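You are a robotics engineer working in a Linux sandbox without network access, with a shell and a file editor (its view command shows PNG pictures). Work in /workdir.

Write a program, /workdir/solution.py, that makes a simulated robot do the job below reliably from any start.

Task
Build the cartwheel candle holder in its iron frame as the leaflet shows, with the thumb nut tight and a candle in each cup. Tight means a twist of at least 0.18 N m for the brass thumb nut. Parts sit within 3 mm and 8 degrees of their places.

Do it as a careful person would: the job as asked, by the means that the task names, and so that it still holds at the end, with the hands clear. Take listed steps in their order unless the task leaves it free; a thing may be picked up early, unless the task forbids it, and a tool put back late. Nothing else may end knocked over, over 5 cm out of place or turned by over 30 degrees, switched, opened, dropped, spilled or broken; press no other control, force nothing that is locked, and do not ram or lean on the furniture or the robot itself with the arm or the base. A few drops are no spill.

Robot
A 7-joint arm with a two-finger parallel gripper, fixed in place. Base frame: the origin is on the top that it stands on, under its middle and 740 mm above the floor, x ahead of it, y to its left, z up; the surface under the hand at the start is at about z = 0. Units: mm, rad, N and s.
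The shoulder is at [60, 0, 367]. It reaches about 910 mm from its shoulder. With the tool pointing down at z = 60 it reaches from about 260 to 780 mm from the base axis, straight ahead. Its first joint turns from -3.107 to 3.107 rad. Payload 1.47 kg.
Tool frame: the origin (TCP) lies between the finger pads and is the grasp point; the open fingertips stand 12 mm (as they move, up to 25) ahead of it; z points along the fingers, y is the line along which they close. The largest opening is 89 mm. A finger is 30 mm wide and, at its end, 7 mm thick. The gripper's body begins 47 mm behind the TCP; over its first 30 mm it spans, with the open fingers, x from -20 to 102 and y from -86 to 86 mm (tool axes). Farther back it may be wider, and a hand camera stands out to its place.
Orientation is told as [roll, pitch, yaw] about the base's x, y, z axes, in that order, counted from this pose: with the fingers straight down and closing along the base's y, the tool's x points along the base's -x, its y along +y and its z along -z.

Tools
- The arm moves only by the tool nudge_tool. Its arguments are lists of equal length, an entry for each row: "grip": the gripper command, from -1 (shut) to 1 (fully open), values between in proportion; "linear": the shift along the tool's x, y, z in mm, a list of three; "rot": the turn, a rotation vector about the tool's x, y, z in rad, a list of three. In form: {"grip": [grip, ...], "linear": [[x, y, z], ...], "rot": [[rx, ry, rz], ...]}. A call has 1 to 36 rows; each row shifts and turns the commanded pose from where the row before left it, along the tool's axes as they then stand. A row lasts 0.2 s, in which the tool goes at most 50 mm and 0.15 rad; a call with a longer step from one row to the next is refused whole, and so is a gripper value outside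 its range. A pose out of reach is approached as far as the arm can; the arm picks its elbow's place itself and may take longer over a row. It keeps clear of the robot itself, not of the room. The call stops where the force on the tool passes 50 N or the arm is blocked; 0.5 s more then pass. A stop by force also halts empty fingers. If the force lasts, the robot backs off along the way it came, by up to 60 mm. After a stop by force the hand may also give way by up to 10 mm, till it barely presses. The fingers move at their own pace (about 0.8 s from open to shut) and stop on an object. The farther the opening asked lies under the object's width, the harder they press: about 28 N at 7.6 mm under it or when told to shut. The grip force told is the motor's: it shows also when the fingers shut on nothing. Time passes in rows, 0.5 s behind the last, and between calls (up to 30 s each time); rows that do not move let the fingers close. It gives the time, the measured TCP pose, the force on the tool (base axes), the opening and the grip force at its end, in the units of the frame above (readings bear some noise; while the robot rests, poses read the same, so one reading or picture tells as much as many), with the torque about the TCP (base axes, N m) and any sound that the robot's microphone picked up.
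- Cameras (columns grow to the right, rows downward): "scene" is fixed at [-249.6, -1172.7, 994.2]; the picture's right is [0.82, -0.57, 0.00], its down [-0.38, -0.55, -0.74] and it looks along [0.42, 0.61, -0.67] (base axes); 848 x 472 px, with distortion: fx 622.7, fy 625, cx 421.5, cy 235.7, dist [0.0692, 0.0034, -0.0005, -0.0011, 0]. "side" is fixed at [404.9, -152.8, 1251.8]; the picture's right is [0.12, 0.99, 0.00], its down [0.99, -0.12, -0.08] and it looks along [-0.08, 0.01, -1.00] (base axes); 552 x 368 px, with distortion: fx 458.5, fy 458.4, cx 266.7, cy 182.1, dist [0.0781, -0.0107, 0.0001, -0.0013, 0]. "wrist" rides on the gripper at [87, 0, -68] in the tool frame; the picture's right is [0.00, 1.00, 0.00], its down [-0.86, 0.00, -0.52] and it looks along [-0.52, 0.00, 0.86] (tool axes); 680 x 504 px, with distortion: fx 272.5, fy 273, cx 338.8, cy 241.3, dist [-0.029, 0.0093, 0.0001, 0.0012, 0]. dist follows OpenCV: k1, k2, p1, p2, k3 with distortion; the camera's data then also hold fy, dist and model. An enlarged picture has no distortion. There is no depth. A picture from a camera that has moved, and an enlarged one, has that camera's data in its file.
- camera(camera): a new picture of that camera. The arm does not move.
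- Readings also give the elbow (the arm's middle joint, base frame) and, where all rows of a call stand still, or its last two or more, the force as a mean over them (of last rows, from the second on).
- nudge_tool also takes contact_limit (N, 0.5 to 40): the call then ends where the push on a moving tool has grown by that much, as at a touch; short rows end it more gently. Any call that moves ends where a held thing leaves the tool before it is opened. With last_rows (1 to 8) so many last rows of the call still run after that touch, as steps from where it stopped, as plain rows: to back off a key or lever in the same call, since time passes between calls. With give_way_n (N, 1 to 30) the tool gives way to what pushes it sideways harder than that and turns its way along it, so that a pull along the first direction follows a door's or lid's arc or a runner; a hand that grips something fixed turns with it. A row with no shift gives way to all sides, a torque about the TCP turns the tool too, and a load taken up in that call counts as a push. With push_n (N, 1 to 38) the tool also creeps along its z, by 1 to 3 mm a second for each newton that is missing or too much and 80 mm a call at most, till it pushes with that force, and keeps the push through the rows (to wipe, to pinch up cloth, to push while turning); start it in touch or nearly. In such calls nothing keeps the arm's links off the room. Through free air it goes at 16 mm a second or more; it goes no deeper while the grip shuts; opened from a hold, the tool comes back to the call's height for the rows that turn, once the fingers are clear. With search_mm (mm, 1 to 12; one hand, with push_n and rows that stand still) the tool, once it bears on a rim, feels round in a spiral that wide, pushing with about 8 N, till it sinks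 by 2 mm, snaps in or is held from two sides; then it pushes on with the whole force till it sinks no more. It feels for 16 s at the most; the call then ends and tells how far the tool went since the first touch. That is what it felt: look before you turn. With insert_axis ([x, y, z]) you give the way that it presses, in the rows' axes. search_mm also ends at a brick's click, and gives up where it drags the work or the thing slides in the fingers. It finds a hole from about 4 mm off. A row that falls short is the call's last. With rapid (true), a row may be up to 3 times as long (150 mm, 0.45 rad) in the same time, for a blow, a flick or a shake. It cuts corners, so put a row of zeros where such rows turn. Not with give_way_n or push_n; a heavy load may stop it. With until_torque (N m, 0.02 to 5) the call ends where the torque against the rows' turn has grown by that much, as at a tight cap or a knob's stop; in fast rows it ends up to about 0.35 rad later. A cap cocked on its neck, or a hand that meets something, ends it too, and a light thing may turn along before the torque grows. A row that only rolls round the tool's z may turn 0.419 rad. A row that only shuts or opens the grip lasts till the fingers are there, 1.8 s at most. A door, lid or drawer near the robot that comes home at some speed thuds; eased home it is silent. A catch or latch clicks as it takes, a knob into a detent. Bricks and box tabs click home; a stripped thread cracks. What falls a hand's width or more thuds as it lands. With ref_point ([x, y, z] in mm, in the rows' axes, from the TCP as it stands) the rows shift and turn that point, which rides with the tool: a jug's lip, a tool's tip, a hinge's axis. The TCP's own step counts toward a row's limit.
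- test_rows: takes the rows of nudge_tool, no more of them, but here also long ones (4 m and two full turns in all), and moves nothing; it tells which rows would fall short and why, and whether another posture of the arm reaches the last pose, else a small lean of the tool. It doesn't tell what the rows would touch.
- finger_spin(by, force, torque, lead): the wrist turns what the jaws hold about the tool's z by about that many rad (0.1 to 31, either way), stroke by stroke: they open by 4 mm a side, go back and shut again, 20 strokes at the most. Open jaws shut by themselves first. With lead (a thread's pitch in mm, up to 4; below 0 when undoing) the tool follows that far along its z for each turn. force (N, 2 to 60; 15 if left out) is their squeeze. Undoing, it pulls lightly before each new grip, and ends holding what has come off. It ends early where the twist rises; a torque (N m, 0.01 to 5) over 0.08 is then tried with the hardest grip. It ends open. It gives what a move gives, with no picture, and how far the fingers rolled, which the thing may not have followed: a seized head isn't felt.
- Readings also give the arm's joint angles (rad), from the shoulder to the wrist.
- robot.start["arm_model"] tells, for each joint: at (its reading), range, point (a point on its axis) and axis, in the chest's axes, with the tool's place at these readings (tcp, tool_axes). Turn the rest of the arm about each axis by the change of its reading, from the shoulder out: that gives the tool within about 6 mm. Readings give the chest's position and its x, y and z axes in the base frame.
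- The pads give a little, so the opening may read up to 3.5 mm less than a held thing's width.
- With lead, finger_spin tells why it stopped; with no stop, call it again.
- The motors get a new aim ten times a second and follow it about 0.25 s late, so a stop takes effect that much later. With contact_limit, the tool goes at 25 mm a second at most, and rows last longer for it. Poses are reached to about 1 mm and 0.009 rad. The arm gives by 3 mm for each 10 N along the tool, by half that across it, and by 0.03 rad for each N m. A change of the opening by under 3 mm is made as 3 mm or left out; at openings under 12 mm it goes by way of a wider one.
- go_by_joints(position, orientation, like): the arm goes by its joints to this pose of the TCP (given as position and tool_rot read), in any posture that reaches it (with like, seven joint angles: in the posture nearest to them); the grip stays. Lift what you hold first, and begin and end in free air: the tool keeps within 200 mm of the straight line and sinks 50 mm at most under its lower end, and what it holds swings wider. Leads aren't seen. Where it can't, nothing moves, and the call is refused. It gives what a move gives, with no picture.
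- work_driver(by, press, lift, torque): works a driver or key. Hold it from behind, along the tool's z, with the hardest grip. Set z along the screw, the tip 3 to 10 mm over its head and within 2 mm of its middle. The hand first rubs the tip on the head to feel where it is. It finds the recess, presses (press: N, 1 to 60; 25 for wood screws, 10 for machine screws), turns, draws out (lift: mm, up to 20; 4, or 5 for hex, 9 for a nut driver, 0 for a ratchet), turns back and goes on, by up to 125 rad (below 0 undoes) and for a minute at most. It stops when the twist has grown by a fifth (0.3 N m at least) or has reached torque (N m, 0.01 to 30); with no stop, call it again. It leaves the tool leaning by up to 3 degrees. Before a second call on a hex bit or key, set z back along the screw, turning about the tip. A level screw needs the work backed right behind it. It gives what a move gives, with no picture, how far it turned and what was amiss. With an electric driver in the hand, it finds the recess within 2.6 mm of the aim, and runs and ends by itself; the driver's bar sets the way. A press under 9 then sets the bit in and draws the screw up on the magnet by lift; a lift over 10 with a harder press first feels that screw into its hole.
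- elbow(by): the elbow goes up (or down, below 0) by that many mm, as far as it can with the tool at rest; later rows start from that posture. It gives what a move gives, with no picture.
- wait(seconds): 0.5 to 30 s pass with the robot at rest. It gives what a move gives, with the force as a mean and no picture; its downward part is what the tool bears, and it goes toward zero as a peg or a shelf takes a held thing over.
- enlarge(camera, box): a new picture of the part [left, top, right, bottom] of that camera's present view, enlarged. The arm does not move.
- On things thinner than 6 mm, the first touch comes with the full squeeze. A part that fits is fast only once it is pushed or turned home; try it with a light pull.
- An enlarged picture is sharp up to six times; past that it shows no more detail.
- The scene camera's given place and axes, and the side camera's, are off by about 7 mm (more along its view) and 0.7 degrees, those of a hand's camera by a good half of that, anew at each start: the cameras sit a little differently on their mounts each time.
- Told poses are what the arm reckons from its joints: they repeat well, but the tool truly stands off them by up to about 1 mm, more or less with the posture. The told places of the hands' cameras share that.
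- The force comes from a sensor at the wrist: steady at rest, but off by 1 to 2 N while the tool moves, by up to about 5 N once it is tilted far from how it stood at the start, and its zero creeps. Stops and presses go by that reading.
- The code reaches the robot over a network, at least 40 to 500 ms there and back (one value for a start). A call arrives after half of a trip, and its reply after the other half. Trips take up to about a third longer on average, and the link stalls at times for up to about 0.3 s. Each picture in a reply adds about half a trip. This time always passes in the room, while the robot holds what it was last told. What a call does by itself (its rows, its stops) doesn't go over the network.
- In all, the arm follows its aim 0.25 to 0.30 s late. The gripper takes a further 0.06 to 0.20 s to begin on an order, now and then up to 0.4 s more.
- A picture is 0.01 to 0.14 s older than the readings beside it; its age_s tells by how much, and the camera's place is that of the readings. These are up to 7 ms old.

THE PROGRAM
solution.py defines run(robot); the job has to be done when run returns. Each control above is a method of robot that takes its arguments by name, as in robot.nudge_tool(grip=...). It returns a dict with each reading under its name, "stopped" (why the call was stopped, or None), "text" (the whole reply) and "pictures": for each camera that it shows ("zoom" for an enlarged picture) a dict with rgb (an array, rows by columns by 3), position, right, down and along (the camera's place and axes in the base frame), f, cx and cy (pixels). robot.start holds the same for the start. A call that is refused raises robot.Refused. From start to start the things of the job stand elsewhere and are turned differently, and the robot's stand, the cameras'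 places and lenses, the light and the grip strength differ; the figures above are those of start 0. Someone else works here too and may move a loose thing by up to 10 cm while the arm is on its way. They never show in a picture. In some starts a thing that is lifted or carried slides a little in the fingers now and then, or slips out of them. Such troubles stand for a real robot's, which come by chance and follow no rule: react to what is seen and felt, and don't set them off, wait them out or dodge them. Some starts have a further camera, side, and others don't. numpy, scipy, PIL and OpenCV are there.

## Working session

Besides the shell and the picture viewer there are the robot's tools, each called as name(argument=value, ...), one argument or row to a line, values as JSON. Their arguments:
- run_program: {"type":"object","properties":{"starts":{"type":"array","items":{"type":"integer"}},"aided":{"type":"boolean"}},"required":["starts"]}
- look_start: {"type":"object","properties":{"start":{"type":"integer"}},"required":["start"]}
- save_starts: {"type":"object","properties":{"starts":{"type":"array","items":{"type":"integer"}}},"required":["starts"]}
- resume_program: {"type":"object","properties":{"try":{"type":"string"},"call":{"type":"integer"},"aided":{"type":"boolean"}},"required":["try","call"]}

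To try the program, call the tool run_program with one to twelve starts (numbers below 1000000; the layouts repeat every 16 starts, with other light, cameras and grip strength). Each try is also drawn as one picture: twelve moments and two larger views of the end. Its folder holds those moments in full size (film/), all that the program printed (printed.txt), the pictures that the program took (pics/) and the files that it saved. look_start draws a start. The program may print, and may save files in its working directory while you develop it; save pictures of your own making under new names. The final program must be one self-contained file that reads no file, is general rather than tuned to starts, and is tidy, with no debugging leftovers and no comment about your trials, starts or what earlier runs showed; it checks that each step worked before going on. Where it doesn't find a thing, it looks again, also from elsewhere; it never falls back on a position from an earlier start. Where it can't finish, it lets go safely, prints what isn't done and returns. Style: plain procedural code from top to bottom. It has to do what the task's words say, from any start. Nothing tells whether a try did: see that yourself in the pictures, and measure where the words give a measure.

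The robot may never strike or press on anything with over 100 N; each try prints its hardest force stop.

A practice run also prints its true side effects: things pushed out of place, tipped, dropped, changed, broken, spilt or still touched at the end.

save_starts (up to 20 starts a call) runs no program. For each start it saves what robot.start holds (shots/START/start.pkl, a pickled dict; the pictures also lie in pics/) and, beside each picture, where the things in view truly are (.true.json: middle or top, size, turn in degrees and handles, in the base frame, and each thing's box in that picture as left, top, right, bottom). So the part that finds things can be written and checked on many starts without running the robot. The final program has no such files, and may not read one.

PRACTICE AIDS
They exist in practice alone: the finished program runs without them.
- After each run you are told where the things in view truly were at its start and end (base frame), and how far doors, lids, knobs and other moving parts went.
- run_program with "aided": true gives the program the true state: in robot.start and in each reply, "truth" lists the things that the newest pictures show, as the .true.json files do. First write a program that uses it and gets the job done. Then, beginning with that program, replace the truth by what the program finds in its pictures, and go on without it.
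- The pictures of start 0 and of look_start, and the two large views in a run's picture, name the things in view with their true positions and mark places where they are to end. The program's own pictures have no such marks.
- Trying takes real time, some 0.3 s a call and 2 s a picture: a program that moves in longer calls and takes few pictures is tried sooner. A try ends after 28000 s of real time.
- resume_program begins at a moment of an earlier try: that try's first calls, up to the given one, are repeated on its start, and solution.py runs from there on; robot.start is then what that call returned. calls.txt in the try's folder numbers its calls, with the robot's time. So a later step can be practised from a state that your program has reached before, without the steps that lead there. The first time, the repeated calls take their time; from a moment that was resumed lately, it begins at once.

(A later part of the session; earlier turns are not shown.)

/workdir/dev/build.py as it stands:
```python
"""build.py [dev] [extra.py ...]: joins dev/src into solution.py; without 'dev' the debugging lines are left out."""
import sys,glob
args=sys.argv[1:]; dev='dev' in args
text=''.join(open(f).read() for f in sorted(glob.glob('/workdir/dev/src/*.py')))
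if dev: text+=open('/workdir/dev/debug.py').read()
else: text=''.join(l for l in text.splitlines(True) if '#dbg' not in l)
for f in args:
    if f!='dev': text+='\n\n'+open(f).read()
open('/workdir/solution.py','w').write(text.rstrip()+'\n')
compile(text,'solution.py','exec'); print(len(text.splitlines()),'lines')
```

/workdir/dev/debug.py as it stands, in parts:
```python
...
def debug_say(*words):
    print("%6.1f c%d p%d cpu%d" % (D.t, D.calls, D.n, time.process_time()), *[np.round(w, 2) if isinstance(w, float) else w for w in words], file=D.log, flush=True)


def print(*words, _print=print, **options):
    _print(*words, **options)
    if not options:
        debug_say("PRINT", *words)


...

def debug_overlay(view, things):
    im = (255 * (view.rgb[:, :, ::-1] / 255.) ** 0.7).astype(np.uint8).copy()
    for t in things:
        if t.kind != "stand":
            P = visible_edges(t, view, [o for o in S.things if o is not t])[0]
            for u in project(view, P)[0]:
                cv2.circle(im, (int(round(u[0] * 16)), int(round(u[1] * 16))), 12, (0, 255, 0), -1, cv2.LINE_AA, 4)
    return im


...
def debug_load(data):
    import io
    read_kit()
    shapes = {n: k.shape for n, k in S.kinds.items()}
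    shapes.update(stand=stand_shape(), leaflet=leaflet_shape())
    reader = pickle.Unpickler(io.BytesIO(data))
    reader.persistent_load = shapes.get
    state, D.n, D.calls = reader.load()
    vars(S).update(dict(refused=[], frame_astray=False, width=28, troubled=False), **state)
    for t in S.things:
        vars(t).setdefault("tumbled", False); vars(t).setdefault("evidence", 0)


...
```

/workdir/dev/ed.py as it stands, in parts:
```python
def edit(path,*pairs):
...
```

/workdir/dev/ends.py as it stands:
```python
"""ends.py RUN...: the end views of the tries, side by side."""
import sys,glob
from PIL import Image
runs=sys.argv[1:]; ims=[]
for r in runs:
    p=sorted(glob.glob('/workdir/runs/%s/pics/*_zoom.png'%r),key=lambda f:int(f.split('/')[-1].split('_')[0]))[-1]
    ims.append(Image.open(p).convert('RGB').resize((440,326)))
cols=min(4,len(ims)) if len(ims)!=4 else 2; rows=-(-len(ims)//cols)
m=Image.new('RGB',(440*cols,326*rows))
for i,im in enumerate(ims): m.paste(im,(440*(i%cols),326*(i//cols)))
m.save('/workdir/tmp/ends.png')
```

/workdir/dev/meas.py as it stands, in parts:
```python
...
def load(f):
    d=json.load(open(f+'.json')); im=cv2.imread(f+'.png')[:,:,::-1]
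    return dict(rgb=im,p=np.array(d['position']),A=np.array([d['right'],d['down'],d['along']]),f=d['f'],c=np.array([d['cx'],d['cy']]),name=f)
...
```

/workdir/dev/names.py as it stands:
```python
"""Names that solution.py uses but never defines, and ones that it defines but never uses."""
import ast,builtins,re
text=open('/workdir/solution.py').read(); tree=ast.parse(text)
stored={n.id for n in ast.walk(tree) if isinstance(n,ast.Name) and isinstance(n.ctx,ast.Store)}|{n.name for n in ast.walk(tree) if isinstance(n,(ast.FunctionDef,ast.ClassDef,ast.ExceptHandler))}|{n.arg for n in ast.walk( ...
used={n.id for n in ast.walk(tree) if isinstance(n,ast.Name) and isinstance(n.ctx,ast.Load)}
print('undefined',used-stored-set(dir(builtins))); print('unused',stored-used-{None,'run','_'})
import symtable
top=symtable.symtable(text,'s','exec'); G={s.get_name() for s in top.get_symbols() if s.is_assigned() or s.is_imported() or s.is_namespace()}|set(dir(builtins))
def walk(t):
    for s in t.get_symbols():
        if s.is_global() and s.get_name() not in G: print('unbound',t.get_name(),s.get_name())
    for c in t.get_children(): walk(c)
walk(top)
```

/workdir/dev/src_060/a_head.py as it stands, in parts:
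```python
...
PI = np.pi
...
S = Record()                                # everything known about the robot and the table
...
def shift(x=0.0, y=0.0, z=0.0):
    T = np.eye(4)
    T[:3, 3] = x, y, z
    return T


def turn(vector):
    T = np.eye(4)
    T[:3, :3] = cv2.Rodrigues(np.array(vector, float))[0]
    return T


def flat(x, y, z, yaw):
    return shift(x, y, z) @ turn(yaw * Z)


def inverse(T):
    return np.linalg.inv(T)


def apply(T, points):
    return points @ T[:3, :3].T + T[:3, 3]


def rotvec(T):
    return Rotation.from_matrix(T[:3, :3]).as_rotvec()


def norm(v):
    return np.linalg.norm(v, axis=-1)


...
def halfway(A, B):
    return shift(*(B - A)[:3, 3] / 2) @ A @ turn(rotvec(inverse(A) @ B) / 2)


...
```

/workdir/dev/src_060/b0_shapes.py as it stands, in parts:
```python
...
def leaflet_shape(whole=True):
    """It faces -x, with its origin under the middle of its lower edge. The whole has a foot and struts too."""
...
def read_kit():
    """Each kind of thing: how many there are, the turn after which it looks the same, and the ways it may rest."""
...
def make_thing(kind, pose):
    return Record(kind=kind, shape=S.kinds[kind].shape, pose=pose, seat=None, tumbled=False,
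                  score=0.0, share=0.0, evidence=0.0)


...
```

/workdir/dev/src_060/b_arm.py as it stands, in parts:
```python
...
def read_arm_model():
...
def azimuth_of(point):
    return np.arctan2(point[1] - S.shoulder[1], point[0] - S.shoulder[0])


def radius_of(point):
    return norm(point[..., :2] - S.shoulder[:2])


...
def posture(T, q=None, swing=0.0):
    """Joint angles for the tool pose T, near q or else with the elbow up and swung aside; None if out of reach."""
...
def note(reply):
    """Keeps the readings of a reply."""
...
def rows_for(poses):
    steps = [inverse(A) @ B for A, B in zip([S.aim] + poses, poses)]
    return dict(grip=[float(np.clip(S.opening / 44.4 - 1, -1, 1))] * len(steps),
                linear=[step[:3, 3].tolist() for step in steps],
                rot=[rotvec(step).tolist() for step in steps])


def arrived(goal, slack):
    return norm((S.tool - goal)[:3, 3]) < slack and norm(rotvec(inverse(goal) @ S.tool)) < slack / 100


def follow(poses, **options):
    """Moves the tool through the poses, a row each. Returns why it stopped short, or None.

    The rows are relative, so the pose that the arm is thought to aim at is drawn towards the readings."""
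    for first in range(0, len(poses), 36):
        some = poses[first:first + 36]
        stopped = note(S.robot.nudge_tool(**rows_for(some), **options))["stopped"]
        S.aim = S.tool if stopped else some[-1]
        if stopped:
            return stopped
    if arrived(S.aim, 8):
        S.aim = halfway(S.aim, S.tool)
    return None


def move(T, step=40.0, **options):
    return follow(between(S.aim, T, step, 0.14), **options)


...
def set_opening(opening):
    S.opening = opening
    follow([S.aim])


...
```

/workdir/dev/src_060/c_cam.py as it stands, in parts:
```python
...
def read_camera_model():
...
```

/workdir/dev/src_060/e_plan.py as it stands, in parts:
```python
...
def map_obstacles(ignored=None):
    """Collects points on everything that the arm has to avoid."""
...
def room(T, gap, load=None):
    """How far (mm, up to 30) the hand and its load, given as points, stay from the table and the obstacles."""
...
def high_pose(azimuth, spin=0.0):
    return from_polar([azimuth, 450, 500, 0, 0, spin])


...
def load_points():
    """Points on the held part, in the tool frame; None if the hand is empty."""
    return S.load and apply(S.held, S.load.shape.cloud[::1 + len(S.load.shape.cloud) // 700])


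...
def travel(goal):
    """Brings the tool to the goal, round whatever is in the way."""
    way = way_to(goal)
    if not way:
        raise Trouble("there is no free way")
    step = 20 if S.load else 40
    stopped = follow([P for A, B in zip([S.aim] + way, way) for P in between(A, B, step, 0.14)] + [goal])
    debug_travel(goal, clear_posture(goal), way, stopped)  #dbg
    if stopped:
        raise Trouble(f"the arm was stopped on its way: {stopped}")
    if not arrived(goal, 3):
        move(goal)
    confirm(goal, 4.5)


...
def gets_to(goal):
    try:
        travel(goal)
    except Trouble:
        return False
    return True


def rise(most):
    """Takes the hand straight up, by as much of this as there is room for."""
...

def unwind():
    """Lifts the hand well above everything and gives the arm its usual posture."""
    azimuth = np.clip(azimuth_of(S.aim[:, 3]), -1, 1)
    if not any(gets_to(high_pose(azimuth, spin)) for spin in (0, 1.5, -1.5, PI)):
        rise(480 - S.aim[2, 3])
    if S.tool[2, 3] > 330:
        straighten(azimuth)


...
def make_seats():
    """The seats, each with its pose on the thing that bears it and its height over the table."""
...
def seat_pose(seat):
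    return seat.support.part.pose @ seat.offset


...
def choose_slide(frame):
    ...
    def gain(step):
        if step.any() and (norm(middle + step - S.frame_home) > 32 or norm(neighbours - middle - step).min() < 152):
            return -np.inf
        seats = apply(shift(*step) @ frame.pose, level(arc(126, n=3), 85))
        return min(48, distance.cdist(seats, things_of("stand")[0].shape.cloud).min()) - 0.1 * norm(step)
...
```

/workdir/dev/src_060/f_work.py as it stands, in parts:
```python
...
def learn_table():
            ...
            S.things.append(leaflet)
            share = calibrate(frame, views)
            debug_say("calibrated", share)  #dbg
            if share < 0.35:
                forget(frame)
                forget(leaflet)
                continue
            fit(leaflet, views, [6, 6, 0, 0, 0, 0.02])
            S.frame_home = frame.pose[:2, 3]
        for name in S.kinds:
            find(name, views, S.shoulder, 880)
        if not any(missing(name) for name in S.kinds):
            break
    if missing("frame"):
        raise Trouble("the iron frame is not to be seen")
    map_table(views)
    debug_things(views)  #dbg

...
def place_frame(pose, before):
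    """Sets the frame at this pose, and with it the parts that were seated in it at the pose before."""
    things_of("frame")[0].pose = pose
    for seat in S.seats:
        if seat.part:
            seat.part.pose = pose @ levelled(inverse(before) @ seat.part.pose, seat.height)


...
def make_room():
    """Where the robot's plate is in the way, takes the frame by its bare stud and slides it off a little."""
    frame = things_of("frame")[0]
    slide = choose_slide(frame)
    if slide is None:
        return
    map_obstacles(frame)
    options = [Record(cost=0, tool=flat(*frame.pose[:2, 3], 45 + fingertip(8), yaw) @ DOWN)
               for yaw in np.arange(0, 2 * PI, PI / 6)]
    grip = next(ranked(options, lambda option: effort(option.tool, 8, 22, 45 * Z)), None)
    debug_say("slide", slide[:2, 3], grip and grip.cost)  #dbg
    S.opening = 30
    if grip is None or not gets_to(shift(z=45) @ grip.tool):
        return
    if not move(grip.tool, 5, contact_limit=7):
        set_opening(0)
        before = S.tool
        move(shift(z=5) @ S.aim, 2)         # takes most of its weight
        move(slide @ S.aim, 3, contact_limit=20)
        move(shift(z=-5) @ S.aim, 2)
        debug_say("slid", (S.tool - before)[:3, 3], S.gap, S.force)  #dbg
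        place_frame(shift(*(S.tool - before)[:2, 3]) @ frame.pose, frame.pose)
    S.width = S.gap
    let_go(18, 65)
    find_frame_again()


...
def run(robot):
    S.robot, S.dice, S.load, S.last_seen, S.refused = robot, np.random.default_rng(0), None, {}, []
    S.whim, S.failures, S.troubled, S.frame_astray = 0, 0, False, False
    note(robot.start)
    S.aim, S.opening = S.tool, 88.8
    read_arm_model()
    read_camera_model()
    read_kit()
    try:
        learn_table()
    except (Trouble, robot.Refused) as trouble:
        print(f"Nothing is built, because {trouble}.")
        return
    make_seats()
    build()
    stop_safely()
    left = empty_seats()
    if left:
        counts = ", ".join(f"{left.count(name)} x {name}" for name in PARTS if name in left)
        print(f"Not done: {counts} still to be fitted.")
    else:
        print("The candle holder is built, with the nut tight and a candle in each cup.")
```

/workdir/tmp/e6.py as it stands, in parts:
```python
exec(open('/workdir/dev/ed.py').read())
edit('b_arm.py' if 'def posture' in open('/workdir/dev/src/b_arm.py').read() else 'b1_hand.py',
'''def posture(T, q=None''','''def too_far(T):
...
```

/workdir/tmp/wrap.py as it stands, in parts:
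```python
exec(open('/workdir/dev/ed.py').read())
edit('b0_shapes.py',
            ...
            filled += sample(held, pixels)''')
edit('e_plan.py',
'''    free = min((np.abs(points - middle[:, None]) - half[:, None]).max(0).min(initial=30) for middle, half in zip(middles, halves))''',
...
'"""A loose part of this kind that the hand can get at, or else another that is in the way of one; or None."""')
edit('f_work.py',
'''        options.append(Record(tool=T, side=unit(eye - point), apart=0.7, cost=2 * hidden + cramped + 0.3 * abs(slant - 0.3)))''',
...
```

```bash
cd /workdir && export OMP_NUM_THREADS=1 OPENBLAS_NUM_THREADS=1 && python3 - <<'E'
exec(open('/workdir/dev/ed.py').read())
edit('b_arm.py', ('def follow(poses', 'def move(T'), '''def follow(poses, **options):
    """Moves the tool through the poses, a row each. Returns why it was stopped, or None.

    The rows are relative, so the pose that the arm is thought to aim at is drawn towards the readings.
    Where the arm falls short of a pose, it goes no farther, and the next move begins where it stands."""
    for first in range(0, len(poses), 36):
        some = poses[first:first + 36]
        stopped = note(S.robot.nudge_tool(**rows_for(some), **options))["stopped"]
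        if stopped or not arrived(some[-1], 8):
            debug_short(stopped, some[-1])  #dbg
            S.aim = S.tool
            return stopped
        S.aim = some[-1]
    S.aim = halfway(S.aim, S.tool)
    return None


''')
edit('e_plan.py', '''    if not arrived(goal, 3):
        move(goal)
''', '''    if arrived(goal, 8) and not arrived(goal, 3):
        move(goal)
''', ('def unwind():', '    if S.tool[2, 3] > 330'), '''def step_out():
    """Takes the hand a little away from the robot, near whose body the arm may refuse to rise."""
    map_obstacles(S.load)
    azimuth = azimuth_of(S.aim[:, 3])
    for length, side in product((100, 60), (0, 0.8, -0.8)):
        T = shift(*apply(turn((azimuth + side) * Z), length * X)) @ S.aim
        if room(T, max(S.gap, S.opening), load_points()) > 10 and gets_to(T):
            return


def unwind():
    """Lifts the hand well above everything and gives the arm its usual posture."""
    azimuth = np.clip(azimuth_of(S.aim[:, 3]), -1, 1)
    for spin in (0, 1.5, -1.5, PI):
        if gets_to(high_pose(azimuth, spin)):
            break
        if radius_of(S.aim[:, 3]) < 330:
            step_out()
    else:
        rise(480 - S.aim[2, 3])
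''', "norm(middle + step - S.frame_home) > 32", "norm(S.slid + step) > 32")
edit('f_work.py', "            S.frame_home = frame.pose[:2, 3]\n", "",
('''    if not move(grip.tool, 5, contact_limit=7):
        set_opening(0)''', '    S.width = S.gap'), '''    if not move(grip.tool, 5, contact_limit=7):
        set_opening(0)
    if arrived(grip.tool, 4.5) and 3.5 < S.gap < 11:
        before = S.tool
        move(shift(z=5) @ S.aim, 2)         # takes most of its weight
        move(slide @ S.aim, 3, contact_limit=20)
        move(shift(z=-5) @ S.aim, 2)
        debug_say("slid", (S.tool - before)[:3, 3], S.gap, S.force)  #dbg
        S.slid = S.slid + (S.tool - before)[:2, 3]
        place_frame(shift(*(S.tool - before)[:2, 3]) @ frame.pose, frame.pose)
''', "S.whim, S.failures, S.troubled, S.frame_astray = 0, 0, False, False", "S.whim, S.failures, S.troubled, S.frame_astray, S.slid = 0, 0, False, False, np.zeros(2)")
edit('/workdir/dev/debug.py', "def debug_overlay(", '''def debug_short(stopped, goal):
    if not stopped:
        debug_say("   SHORT", goal[:3, 3], "off", (S.tool - goal)[:3, 3], norm(rotvec(inverse(goal) @ S.tool)), "q", S.joints)


def debug_overlay(''', "dict(refused=[], ", "dict(refused=[], slid=np.zeros(2), ")
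E
grep -h "slid" runs/05*/log.txt runs/04[89]*/log.txt | head -20
python3 - <<'E'
import pickle, base64, numpy as np
s=pickle.load(open('/workdir/shots/120/start.pkl','rb'))
s={k:v for k,v in s.items() if k!='truth'}
w=dict(s['pictures']['wrist']); shape=np.array(w['rgb']).shape; w['rgb']=None
small={k:s[k] for k in ('arm_model','chest position','position','tool_rot','joint angles','finger_gap','moment','ft_force','time_s','stopped','text') if k in s}
print(small.keys())
small.setdefault('stopped',None); small.setdefault('text','')
body='''
def run(robot):
    import base64
    first, wrist, shape = pickle.loads(base64.b64decode(%r))
    wrist["rgb"] = np.zeros(shape, np.uint8)
    first["pictures"] = dict(wrist=wrist)
    S.robot = Record(start=first)
    S.dice, S.load, S.last_seen, S.refused = np.random.default_rng(0), None, {}, []
    S.whim, S.failures, S.troubled, S.frame_astray, S.slid = 0, 0, False, False, np.zeros(2)
    note(first); read_arm_model(); read_camera_model(); read_kit()
    S.robot = robot
    note(robot.wait(seconds=0.5))
    S.aim, S.opening = S.tool, 37.0
    S.things.append(make_thing("frame", flat(309, 149, 0, np.radians(45))))
    make_seats()
    for seat in S.seats:
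        if seat.kind != "candle":
            seat.part = make_thing(seat.kind, seat_pose(seat)); seat.part.seat = seat; S.things.append(seat.part)
    for xy in ((511, 80), (569, 25), (628, -30)):
        S.things.append(make_thing("candle", flat(*xy, 3, 0)))
    S.things.append(Record(kind="leaflet", shape=leaflet_shape(), pose=flat(440, 290, 0, np.radians(45)), seat=None))
    print("from", S.tool[:3, 3], S.joints)
    unwind()
    print("to", S.tool[:3, 3], S.joints, (S.tool - S.aim)[:3, 3])
''' % base64.b64encode(pickle.dumps((small,w,shape)))
open('/workdir/tmp/x_stuck.py','w').write(body)
E
python3 dev/build.py dev tmp/x_stuck.py
```

```text
  64.3 c28 p12 cpu35 slide [15.  0.] 0.01
 105.8 c34 p12 cpu36 slid [14.9  0.3  3.2] 7.2 [-6.  -1.7  8.9]
  67.8 c28 p12 cpu36 slide [20.  0.] 0.07
 112.2 c34 p12 cpu36 slid [20.7  0.4  0.6] 7.1 [ -0.2   0.1 -12.4]
  73.9 c28 p12 cpu51 slide [15.  0.] 0.01
 120.7 c34 p12 cpu51 slid [15.9  0.1  0.2] 7.3 [  0.1   0.2 -12.3]
  72.1 c28 p12 cpu47 slide [25.  0.] 0.16
 118.3 c34 p12 cpu47 slid [26.5 -1.   0.8] 7.2 [  1.1  -0.6 -11.9]
  65.0 c28 p12 cpu52 slide [30.  0.] 0.1
 110.3 c34 p12 cpu52 slid [30.2 -0.2 -0.2] 7.2 [  0.    0.1 -12. ]
dict_keys(['arm_model', 'chest position', 'position', 'tool_rot', 'joint angles', 'finger_gap', 'moment', 'ft_force', 'time_s', 'stopped', 'text'])
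2119 lines
```

resume_program(
  try="060_start120",
  call=475,
)

```text
start 120: the program ran to its end; ended at 956 s after 6 calls; force stops 0; side effects: none; picture: runs/065_start120/film.png
truly, at the start (base frame, mm): iron wheel frame middle [290.0, 148.0, 32.0], turned 45.0 degrees; curved rim piece middle [133.0, 282.0, 13.0], turned 136.0 degrees; brass candle cup middle [388.0, -26.0, 18.0], turned -12.0 degrees; beeswax candle middle [511.0, 80.0, 56.0], turned -43.0 degrees; curved rim piece middle [84.0, 340.0, 13.0], turned 135.0 degrees; brass candle cup middle [521.0, -26.0, 28.0], turned -43.0 degrees; beeswax candle middle [569.0, 25.0, 56.0], turned -43.0 degrees; curved rim piece middle [21.0, 416.0, 13.0], turned 132.0 degrees; brass candle cup middle [289.0, -116.0, 18.0], turned -41.0 degrees; beeswax candle middle [628.0, -30.0, 56.0], turned -43.0 degrees; slotted wheel hub middle [-5.0, 667.0, 13.0], turned 123.0 degrees; wheel spoke middle [550.0, -299.0, 8.0], turned -169.0 degrees; wheel spoke middle [402.0, -140.0, 8.0], turned 80.0 degrees; wheel spoke middle [621.0, -204.0, 8.0], turned -100.0 degrees; wheel spoke middle [645.0, 172.0, 8.0], turned -15.0 degrees; wheel spoke middle [378.0, -280.0, 8.0], turned -176.0 degrees
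truly, at the end (base frame, mm): iron wheel frame middle [309.0, 149.0, 32.0], turned 45.0 degrees; curved rim piece middle [213.0, 174.0, 26.0], turned 165.0 degrees; brass candle cup middle [398.0, 239.0, 45.0], turned -29.0 degrees; beeswax candle middle [511.0, 80.0, 56.0], turned -43.0 degrees; curved rim piece middle [379.0, 220.0, 26.0], turned 45.0 degrees; brass candle cup middle [344.0, 27.0, 45.0], turned -45.0 degrees; beeswax candle middle [569.0, 25.0, 56.0], turned -43.0 degrees; curved rim piece middle [336.0, 53.0, 26.0], turned -74.0 degrees; brass candle cup middle [188.0, 181.0, 45.0], turned 32.0 degrees; beeswax candle middle [628.0, -30.0, 56.0], turned -43.0 degrees; slotted wheel hub middle [309.0, 149.0, 26.0], turned 45.0 degrees; wheel spoke middle [259.0, 199.0, 32.0], turned -45.0 degrees; wheel spoke middle [242.0, 130.0, 32.0], turned -165.0 degrees; wheel spoke middle [360.0, 99.0, 32.0], turned -45.0 degrees; wheel spoke middle [327.0, 217.0, 32.0], turned 76.0 degrees; wheel spoke middle [292.0, 81.0, 32.0], turned -104.0 degrees
from [187.6 182.  114.3] [ 3.06  0.56 -1.81  2.96  0.98  0.71 -0.48]
to [319.1 368.6 500. ] [ 1.07 -0.07 -0.11  1.62 -0.01  1.59  0.  ] [0.39 0.07 0.  ]
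```

```bash
cd /workdir && python3 dev/build.py && python3 dev/names.py; cat runs/064*/log.txt | cut -c1-230
```

```text
1948 lines
undefined set()
unused set()
cat: 'runs/064*/log.txt': No such file or directory
```

```bash
cd /workdir && ls runs | tail -5; cat runs/065*/log.txt | cut -c1-230; cat runs/065*/calls.txt | tail -7; diff dev/final_b.py solution.py; awk 'length>120' solution.py | wc -l; cp solution.py dev/final_c.py; md5sum solution.py
```

```text
060_start123
061_start122
062_start120
063_start120
065_start120
 944.3 c2 p0 cpu1 PRINT from [187.6 182.  114.3] [ 3.06  0.56 -1.81  2.96  0.98  0.71 -0.48]
 945.5 c3 p0 cpu1    SHORT [318.33 368.46 500.  ] off [-130.53 -186.36 -384.8 ] 0.2 q [ 3.06  0.57 -1.81  2.96  0.98  0.71 -0.48]
 945.5 c3 p0 cpu1    travel 18 to [318.33 368.46 500.  ] off [-130.53 -186.36 -384.8 ] 0.2 q [ 0.96 -0.07  0.    1.62 -0.    1.59  0.  ] is [ 3.06  0.57 -1.81  2.96  0.98  0.71 -0.48]
 947.0 c4 p0 cpu1    travel 1 to [245.25 263.95 115.2 ] off [ 0.35  1.05 -0.2 ] 0.0 q [ 0.96  0.06 -0.    2.69 -0.    0.49  0.18] is [ 2.42  0.44 -1.34  2.64  0.76  0.65 -0.38]
 952.3 c5 p0 cpu1    travel 22 to [318.33 368.46 500.  ] off [-0.33 -0.36  0.  ] 0.01 q [ 0.96 -0.07  0.    1.62 -0.    1.59 -1.5 ] is [ 2.64  0.29 -1.91  1.61  0.27  1.63 -1.72]
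 956.1 c7 p0 cpu1 PRINT to [319.1 368.6 500. ] [ 1.07 -0.07 -0.11  1.62 -0.01  1.59  0.  ] [0.39 0.07 0.  ]
475 942.9 s nudge_tool
476 944.3 s wait
477 945.5 s nudge_tool
478 947.0 s nudge_tool
479 952.3 s nudge_tool
480 955.3 s go_by_joints
481 956.1 s nudge_tool
398c398
<     """Moves the tool through the poses, a row each. Returns why it stopped short, or None.
---
>     """Moves the tool through the poses, a row each. Returns why it was stopped, or None.
400c400,401
<     The rows are relative, so the pose that the arm is thought to aim at is drawn towards the readings."""
---
>     The rows are relative, so the pose that the arm is thought to aim at is drawn towards the readings.
>     Where the arm falls short of a pose, it goes no farther, and the next move begins where it stands."""
404,405c405,406
<         S.aim = S.tool if stopped else some[-1]
<         if stopped:
---
>         if stopped or not arrived(some[-1], 8):
>             S.aim = S.tool
407,408c408,409
<     if arrived(S.aim, 8):
<         S.aim = halfway(S.aim, S.tool)
---
>         S.aim = some[-1]
>     S.aim = halfway(S.aim, S.tool)
1040c1041
<     if not arrived(goal, 3):
---
>     if arrived(goal, 8) and not arrived(goal, 3):
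1073a1075,1084
> def step_out():
>     """Takes the hand a little away from the robot, near whose body the arm may refuse to rise."""
>     map_obstacles(S.load)
>     azimuth = azimuth_of(S.aim[:, 3])
>     for length, side in product((100, 60), (0, 0.8, -0.8)):
>         T = shift(*apply(turn((azimuth + side) * Z), length * X)) @ S.aim
>         if room(T, max(S.gap, S.opening), load_points()) > 10 and gets_to(T):
>             return
> 
> 
1077c1088,1093
<     if not any(gets_to(high_pose(azimuth, spin)) for spin in (0, 1.5, -1.5, PI)):
---
>     for spin in (0, 1.5, -1.5, PI):
>         if gets_to(high_pose(azimuth, spin)):
>             break
>         if radius_of(S.aim[:, 3]) < 330:
>             step_out()
>     else:
1265c1281
<         if step.any() and (norm(middle + step - S.frame_home) > 32 or norm(neighbours - middle - step).min() < 152):
---
>         if step.any() and (norm(S.slid + step) > 32 or norm(neighbours - middle - step).min() < 152):
1385d1400
<             S.frame_home = frame.pose[:2, 3]
1581a1597
>     if arrived(grip.tool, 4.5) and 3.5 < S.gap < 11:
1585a1602
>         S.slid = S.slid + (S.tool - before)[:2, 3]
1912c1929
<     S.whim, S.failures, S.troubled, S.frame_astray = 0, 0, False, False
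---
>     S.whim, S.failures, S.troubled, S.frame_astray, S.slid = 0, 0, False, False, np.zeros(2)
0
1b2cec46faaa59fe3af1e66a0dbb7616  solution.py
```

run_program(
  starts=[124,125,126,127,136,138],
  aided=false,
)

```text
start 124: the program ran to its end; ended at 1135 s after 527 calls; force stops 0; side effects: none; picture: runs/066_start124/film.png
truly, at the start (base frame, mm): iron wheel frame middle [345.0, -191.0, 32.0], turned 2.0 degrees; curved rim piece middle [264.0, 50.0, 13.0], turned 88.0 degrees; brass candle cup middle [382.0, -417.0, 28.0], turned -101.0 degrees; beeswax candle middle [451.0, -430.0, 56.0], turned -101.0 degrees; curved rim piece middle [631.0, 161.0, 13.0], turned -178.0 degrees; brass candle cup middle [11.0, -411.0, 18.0], turned 109.0 degrees; beeswax candle middle [436.0, -508.0, 56.0], turned -101.0 degrees; curved rim piece middle [300.0, 150.0, 13.0], turned 90.0 degrees; brass candle cup middle [318.0, -615.0, 17.0], turned 131.0 degrees; beeswax candle middle [421.0, -587.0, 56.0], turned -101.0 degrees; slotted wheel hub middle [217.0, 334.0, 13.0], turned 129.0 degrees; wheel spoke middle [224.0, -396.0, 8.0], turned 5.0 degrees; wheel spoke middle [215.0, -455.0, 8.0], turned 10.0 degrees; wheel spoke middle [75.0, -218.0, 8.0], turned -117.0 degrees; wheel spoke middle [215.0, -566.0, 8.0], turned 4.0 degrees; wheel spoke middle [319.0, -694.0, 8.0], turned -164.0 degrees
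truly, at the end (base frame, mm): iron wheel frame middle [344.0, -190.0, 32.0], turned 2.0 degrees; curved rim piece middle [292.0, -106.0, 26.0], turned 122.0 degrees; brass candle cup middle [284.0, -303.0, 45.0], turned -102.0 degrees; beeswax candle middle [279.0, -84.0, 94.0], turned -102.0 degrees; curved rim piece middle [297.0, -279.0, 26.0], turned -118.0 degrees; brass candle cup middle [278.0, -84.0, 45.0], turned 164.0 degrees; beeswax candle middle [472.0, -186.0, 94.0], turned -73.0 degrees; curved rim piece middle [444.0, -187.0, 26.0], turned 2.0 degrees; brass candle cup middle [471.0, -186.0, 45.0], turned -163.0 degrees; beeswax candle middle [284.0, -303.0, 94.0], turned -102.0 degrees; slotted wheel hub middle [345.0, -191.0, 26.0], turned 60.0 degrees; wheel spoke middle [346.0, -261.0, 32.0], turned -88.0 degrees; wheel spoke middle [285.0, -227.0, 32.0], turned 32.0 degrees; wheel spoke middle [405.0, -153.0, 32.0], turned 32.0 degrees; wheel spoke middle [343.0, -120.0, 32.0], turned -88.0 degrees; wheel spoke middle [407.0, -224.0, 32.0], turned 153.0 degrees
Trying again, because the arm was stopped on its way: stopped in row 32: the held thing left the tool; the commanded pose is now the measured one.
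The nut took a twist of 0.25 N m.
Trying again, because the cup is no longer where it was.
The candle holder is built, with the nut tight and a candle in each cup.

start 125: the program ran to its end; ended at 1114 s after 542 calls; force stops 0; side effects: none; picture: runs/066_start125/film.png
truly, at the start (base frame, mm): iron wheel frame middle [280.0, 153.0, 32.0], turned 47.0 degrees; curved rim piece middle [132.0, 292.0, 13.0], turned 135.0 degrees; brass candle cup middle [710.0, 42.0, 18.0], turned -133.0 degrees; beeswax candle middle [541.0, 67.0, 56.0], turned -45.0 degrees; curved rim piece middle [84.0, 340.0, 13.0], turned 135.0 degrees; brass candle cup middle [454.0, 46.0, 17.0], turned -84.0 degrees; beeswax candle middle [598.0, 11.0, 56.0], turned -45.0 degrees; curved rim piece middle [37.0, 400.0, 13.0], turned 134.0 degrees; brass candle cup middle [731.0, -104.0, 18.0], turned 12.0 degrees; beeswax candle middle [654.0, -46.0, 56.0], turned -45.0 degrees; slotted wheel hub middle [27.0, 555.0, 13.0], turned -78.0 degrees; wheel spoke middle [373.0, -77.0, 8.0], turned 15.0 degrees; wheel spoke middle [508.0, 185.0, 8.0], turned 139.0 degrees; wheel spoke middle [335.0, -318.0, 8.0], turned -172.0 degrees; wheel spoke middle [285.0, -144.0, 8.0], turned 146.0 degrees; wheel spoke middle [465.0, -158.0, 8.0], turned 156.0 degrees
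truly, at the end (base frame, mm): iron wheel frame middle [310.0, 151.0, 32.0], turned 45.0 degrees; curved rim piece middle [214.0, 177.0, 26.0], turned 165.0 degrees; brass candle cup middle [399.0, 242.0, 45.0], turned -104.0 degrees; beeswax candle middle [189.0, 184.0, 94.0], turned -29.0 degrees; curved rim piece middle [335.0, 54.0, 26.0], turned -75.0 degrees; brass candle cup middle [189.0, 184.0, 45.0], turned 29.0 degrees; beeswax candle middle [400.0, 242.0, 94.0], turned -15.0 degrees; curved rim piece middle [380.0, 223.0, 26.0], turned 45.0 degrees; brass candle cup middle [343.0, 29.0, 45.0], turned 27.0 degrees; beeswax candle middle [343.0, 28.0, 94.0], turned -45.0 degrees; slotted wheel hub middle [310.0, 151.0, 26.0], turned -135.0 degrees; wheel spoke middle [291.0, 83.0, 32.0], turned 75.0 degrees; wheel spoke middle [328.0, 219.0, 32.0], turned -104.0 degrees; wheel spoke middle [260.0, 201.0, 32.0], turned -45.0 degrees; wheel spoke middle [243.0, 133.0, 32.0], turned -165.0 degrees; wheel spoke middle [359.0, 101.0, 32.0], turned 134.0 degrees
Trying again, because the arm was stopped on its way: stopped in row 28: the arm was blocked (arm near the robot's body); the commanded pose is now the measured one.
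The nut took a twist of 0.23 N m.
The candle holder is built, with the nut tight and a candle in each cup.

start 126: the program ran to its end; ended at 1143 s after 514 calls; force stops 0; side effects: none; picture: runs/066_start126/film.png
truly, at the start (base frame, mm): iron wheel frame middle [288.0, -220.0, 32.0], turned -2.0 degrees; curved rim piece middle [316.0, -5.0, 13.0], turned 93.0 degrees; brass candle cup middle [80.0, -464.0, 18.0], turned 154.0 degrees; beeswax candle middle [424.0, -454.0, 56.0], turned -88.0 degrees; curved rim piece middle [300.0, 82.0, 13.0], turned 90.0 degrees; brass candle cup middle [312.0, -511.0, 17.0], turned -80.0 degrees; beeswax candle middle [426.0, -534.0, 56.0], turned -88.0 degrees; curved rim piece middle [341.0, 184.0, 13.0], turned -87.0 degrees; brass candle cup middle [583.0, -603.0, 18.0], turned 5.0 degrees; beeswax candle middle [428.0, -614.0, 56.0], turned -88.0 degrees; slotted wheel hub middle [510.0, 291.0, 13.0], turned 178.0 degrees; wheel spoke middle [230.0, -405.0, 8.0], turned 0.0 degrees; wheel spoke middle [216.0, -452.0, 8.0], turned 6.0 degrees; wheel spoke middle [153.0, -541.0, 8.0], turned 80.0 degrees; wheel spoke middle [152.0, -630.0, 8.0], turned -178.0 degrees; wheel spoke middle [442.0, -723.0, 8.0], turned -177.0 degrees
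truly, at the end (base frame, mm): iron wheel frame middle [288.0, -218.0, 32.0], turned -2.0 degrees; curved rim piece middle [389.0, -220.0, 26.0], turned -1.0 degrees; brass candle cup middle [222.0, -326.0, 45.0], turned -177.0 degrees; beeswax candle middle [228.0, -105.0, 94.0], turned 150.0 degrees; curved rim piece middle [241.0, -130.0, 26.0], turned 118.0 degrees; brass candle cup middle [229.0, -106.0, 45.0], turned -108.0 degrees; beeswax candle middle [416.0, -222.0, 94.0], turned -62.0 degrees; curved rim piece middle [236.0, -302.0, 26.0], turned -122.0 degrees; brass candle cup middle [416.0, -221.0, 45.0], turned 4.0 degrees; beeswax candle middle [222.0, -326.0, 94.0], turned -91.0 degrees; slotted wheel hub middle [288.0, -218.0, 26.0], turned 56.0 degrees; wheel spoke middle [226.0, -251.0, 32.0], turned 29.0 degrees; wheel spoke middle [229.0, -180.0, 32.0], turned -32.0 degrees; wheel spoke middle [286.0, -288.0, 32.0], turned 89.0 degrees; wheel spoke middle [291.0, -148.0, 32.0], turned 89.0 degrees; wheel spoke middle [349.0, -255.0, 32.0], turned 149.0 degrees
Trying again, because the spoke is no longer where it was.
The nut took a twist of 0.27 N m.
The candle holder is built, with the nut tight and a candle in each cup.

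start 127: the program ran to its end; ended at 1232 s after 512 calls; force stops 0; side effects: none; picture: runs/066_start127/film.png
truly, at the start (base frame, mm): iron wheel frame middle [260.0, -200.0, 32.0], turned 0.0 degrees; curved rim piece middle [287.0, 3.0, 13.0], turned 89.0 degrees; brass candle cup middle [221.0, -599.0, 18.0], turned 132.0 degrees; beeswax candle middle [380.0, -435.0, 56.0], turned -90.0 degrees; curved rim piece middle [250.0, 81.0, 13.0], turned 90.0 degrees; brass candle cup middle [276.0, -781.0, 18.0], turned -121.0 degrees; beeswax candle middle [380.0, -515.0, 56.0], turned -90.0 degrees; curved rim piece middle [250.0, 149.0, 13.0], turned 90.0 degrees; brass candle cup middle [516.0, -494.0, 18.0], turned 112.0 degrees; beeswax candle middle [380.0, -595.0, 56.0], turned -90.0 degrees; slotted wheel hub middle [448.0, 213.0, 13.0], turned 98.0 degrees; wheel spoke middle [192.0, -414.0, 8.0], turned 178.0 degrees; wheel spoke middle [56.0, -301.0, 8.0], turned 90.0 degrees; wheel spoke middle [207.0, -511.0, 8.0], turned 7.0 degrees; wheel spoke middle [-32.0, -419.0, 8.0], turned -119.0 degrees; wheel spoke middle [42.0, -586.0, 8.0], turned -175.0 degrees
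truly, at the end (base frame, mm): iron wheel frame middle [257.0, -197.0, 32.0], turned 0.0 degrees; curved rim piece middle [207.0, -284.0, 26.0], turned -120.0 degrees; brass candle cup middle [195.0, -87.0, 45.0], turned -156.0 degrees; beeswax candle middle [196.0, -87.0, 94.0], turned 76.0 degrees; curved rim piece middle [208.0, -110.0, 26.0], turned 120.0 degrees; brass candle cup middle [383.0, -198.0, 45.0], turned -76.0 degrees; beeswax candle middle [384.0, -199.0, 94.0], turned -57.0 degrees; curved rim piece middle [356.0, -198.0, 26.0], turned 0.0 degrees; brass candle cup middle [194.0, -307.0, 45.0], turned 128.0 degrees; beeswax candle middle [194.0, -307.0, 94.0], turned -91.0 degrees; slotted wheel hub middle [257.0, -197.0, 26.0], turned 58.0 degrees; wheel spoke middle [196.0, -232.0, 32.0], turned 31.0 degrees; wheel spoke middle [197.0, -161.0, 32.0], turned 150.0 degrees; wheel spoke middle [319.0, -163.0, 32.0], turned 30.0 degrees; wheel spoke middle [258.0, -127.0, 32.0], turned -90.0 degrees; wheel spoke middle [257.0, -267.0, 32.0], turned -90.0 degrees
Trying again, because the rim is no longer where it was.
The nut took a twist of 0.28 N m.
The candle holder is built, with the nut tight and a candle in each cup.

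start 136: the program ran to its end; ended at 1079 s after 537 calls; force stops 0; side effects: none; picture: runs/066_start136/film.png
truly, at the start (base frame, mm): iron wheel frame middle [290.0, 148.0, 32.0], turned 45.0 degrees; curved rim piece middle [133.0, 282.0, 13.0], turned 136.0 degrees; brass candle cup middle [388.0, -26.0, 18.0], turned -12.0 degrees; beeswax candle middle [511.0, 80.0, 56.0], turned -43.0 degrees; curved rim piece middle [84.0, 340.0, 13.0], turned 135.0 degrees; brass candle cup middle [521.0, -26.0, 28.0], turned -43.0 degrees; beeswax candle middle [569.0, 25.0, 56.0], turned -43.0 degrees; curved rim piece middle [21.0, 416.0, 13.0], turned 132.0 degrees; brass candle cup middle [289.0, -116.0, 18.0], turned -41.0 degrees; beeswax candle middle [628.0, -30.0, 56.0], turned -43.0 degrees; slotted wheel hub middle [-5.0, 667.0, 13.0], turned 123.0 degrees; wheel spoke middle [550.0, -299.0, 8.0], turned -169.0 degrees; wheel spoke middle [402.0, -140.0, 8.0], turned 80.0 degrees; wheel spoke middle [621.0, -204.0, 8.0], turned -100.0 degrees; wheel spoke middle [645.0, 172.0, 8.0], turned -15.0 degrees; wheel spoke middle [378.0, -280.0, 8.0], turned -176.0 degrees
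truly, at the end (base frame, mm): iron wheel frame middle [309.0, 149.0, 32.0], turned 45.0 degrees; curved rim piece middle [214.0, 175.0, 26.0], turned 165.0 degrees; brass candle cup middle [398.0, 240.0, 45.0], turned -27.0 degrees; beeswax candle middle [188.0, 182.0, 94.0], turned -44.0 degrees; curved rim piece middle [379.0, 221.0, 26.0], turned 45.0 degrees; brass candle cup middle [343.0, 27.0, 45.0], turned -45.0 degrees; beeswax candle middle [398.0, 240.0, 94.0], turned -15.0 degrees; curved rim piece middle [336.0, 53.0, 26.0], turned -75.0 degrees; brass candle cup middle [188.0, 182.0, 45.0], turned 33.0 degrees; beeswax candle middle [343.0, 27.0, 94.0], turned -46.0 degrees; slotted wheel hub middle [310.0, 150.0, 26.0], turned 45.0 degrees; wheel spoke middle [260.0, 199.0, 32.0], turned -45.0 degrees; wheel spoke middle [242.0, 131.0, 32.0], turned -165.0 degrees; wheel spoke middle [359.0, 100.0, 32.0], turned -45.0 degrees; wheel spoke middle [327.0, 218.0, 32.0], turned 75.0 degrees; wheel spoke middle [292.0, 82.0, 32.0], turned -105.0 degrees
Trying again, because the spoke is no longer where it was.
The nut took a twist of 0.23 N m.
The candle holder is built, with the nut tight and a candle in each cup.

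start 138: the program ran to its end; ended at 1128 s after 511 calls; force stops 0; side effects: none; picture: runs/066_start138/film.png
truly, at the start (base frame, mm): iron wheel frame middle [283.0, 126.0, 32.0], turned 39.0 degrees; curved rim piece middle [132.0, 292.0, 13.0], turned 135.0 degrees; brass candle cup middle [738.0, 123.0, 18.0], turned 100.0 degrees; beeswax candle middle [541.0, 67.0, 56.0], turned -45.0 degrees; curved rim piece middle [84.0, 340.0, 13.0], turned 135.0 degrees; brass candle cup middle [794.0, -2.0, 18.0], turned 41.0 degrees; beeswax candle middle [598.0, 11.0, 56.0], turned -45.0 degrees; curved rim piece middle [36.0, 388.0, 13.0], turned 135.0 degrees; brass candle cup middle [605.0, -95.0, 28.0], turned -45.0 degrees; beeswax candle middle [654.0, -46.0, 56.0], turned -45.0 degrees; slotted wheel hub middle [-200.0, 408.0, 13.0], turned 92.0 degrees; wheel spoke middle [449.0, -110.0, 8.0], turned 35.0 degrees; wheel spoke middle [648.0, -231.0, 8.0], turned -89.0 degrees; wheel spoke middle [402.0, -40.0, 8.0], turned -127.0 degrees; wheel spoke middle [284.0, -181.0, 8.0], turned -40.0 degrees; wheel spoke middle [525.0, -155.0, 8.0], turned 169.0 degrees
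truly, at the end (base frame, mm): iron wheel frame middle [308.0, 124.0, 32.0], turned 45.0 degrees; curved rim piece middle [211.0, 150.0, 26.0], turned 165.0 degrees; brass candle cup middle [341.0, 2.0, 45.0], turned 84.0 degrees; beeswax candle middle [185.0, 157.0, 94.0], turned 135.0 degrees; curved rim piece middle [334.0, 27.0, 26.0], turned -75.0 degrees; brass candle cup middle [399.0, 213.0, 45.0], turned 73.0 degrees; beeswax candle middle [399.0, 213.0, 94.0], turned -15.0 degrees; curved rim piece middle [379.0, 194.0, 26.0], turned 45.0 degrees; brass candle cup middle [186.0, 157.0, 45.0], turned 151.0 degrees; beeswax candle middle [342.0, 1.0, 94.0], turned -46.0 degrees; slotted wheel hub middle [308.0, 124.0, 26.0], turned 45.0 degrees; wheel spoke middle [258.0, 174.0, 32.0], turned -45.0 degrees; wheel spoke middle [377.0, 142.0, 32.0], turned 15.0 degrees; wheel spoke middle [290.0, 56.0, 32.0], turned -105.0 degrees; wheel spoke middle [239.0, 105.0, 32.0], turned 15.0 degrees; wheel spoke middle [358.0, 74.0, 32.0], turned 135.0 degrees
Trying again, because the rim is no longer where it was.
The nut took a twist of 0.28 N m.
The candle holder is built, with the nut tight and a candle in each cup.
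```

```bash
cd /workdir && md5sum solution.py dev/final_c.py && python3 dev/ends.py 066_start124 066_start125 066_start126 066_start127 066_start136 066_start138
```

```text
1b2cec46faaa59fe3af1e66a0dbb7616  solution.py
1b2cec46faaa59fe3af1e66a0dbb7616  dev/final_c.py
```

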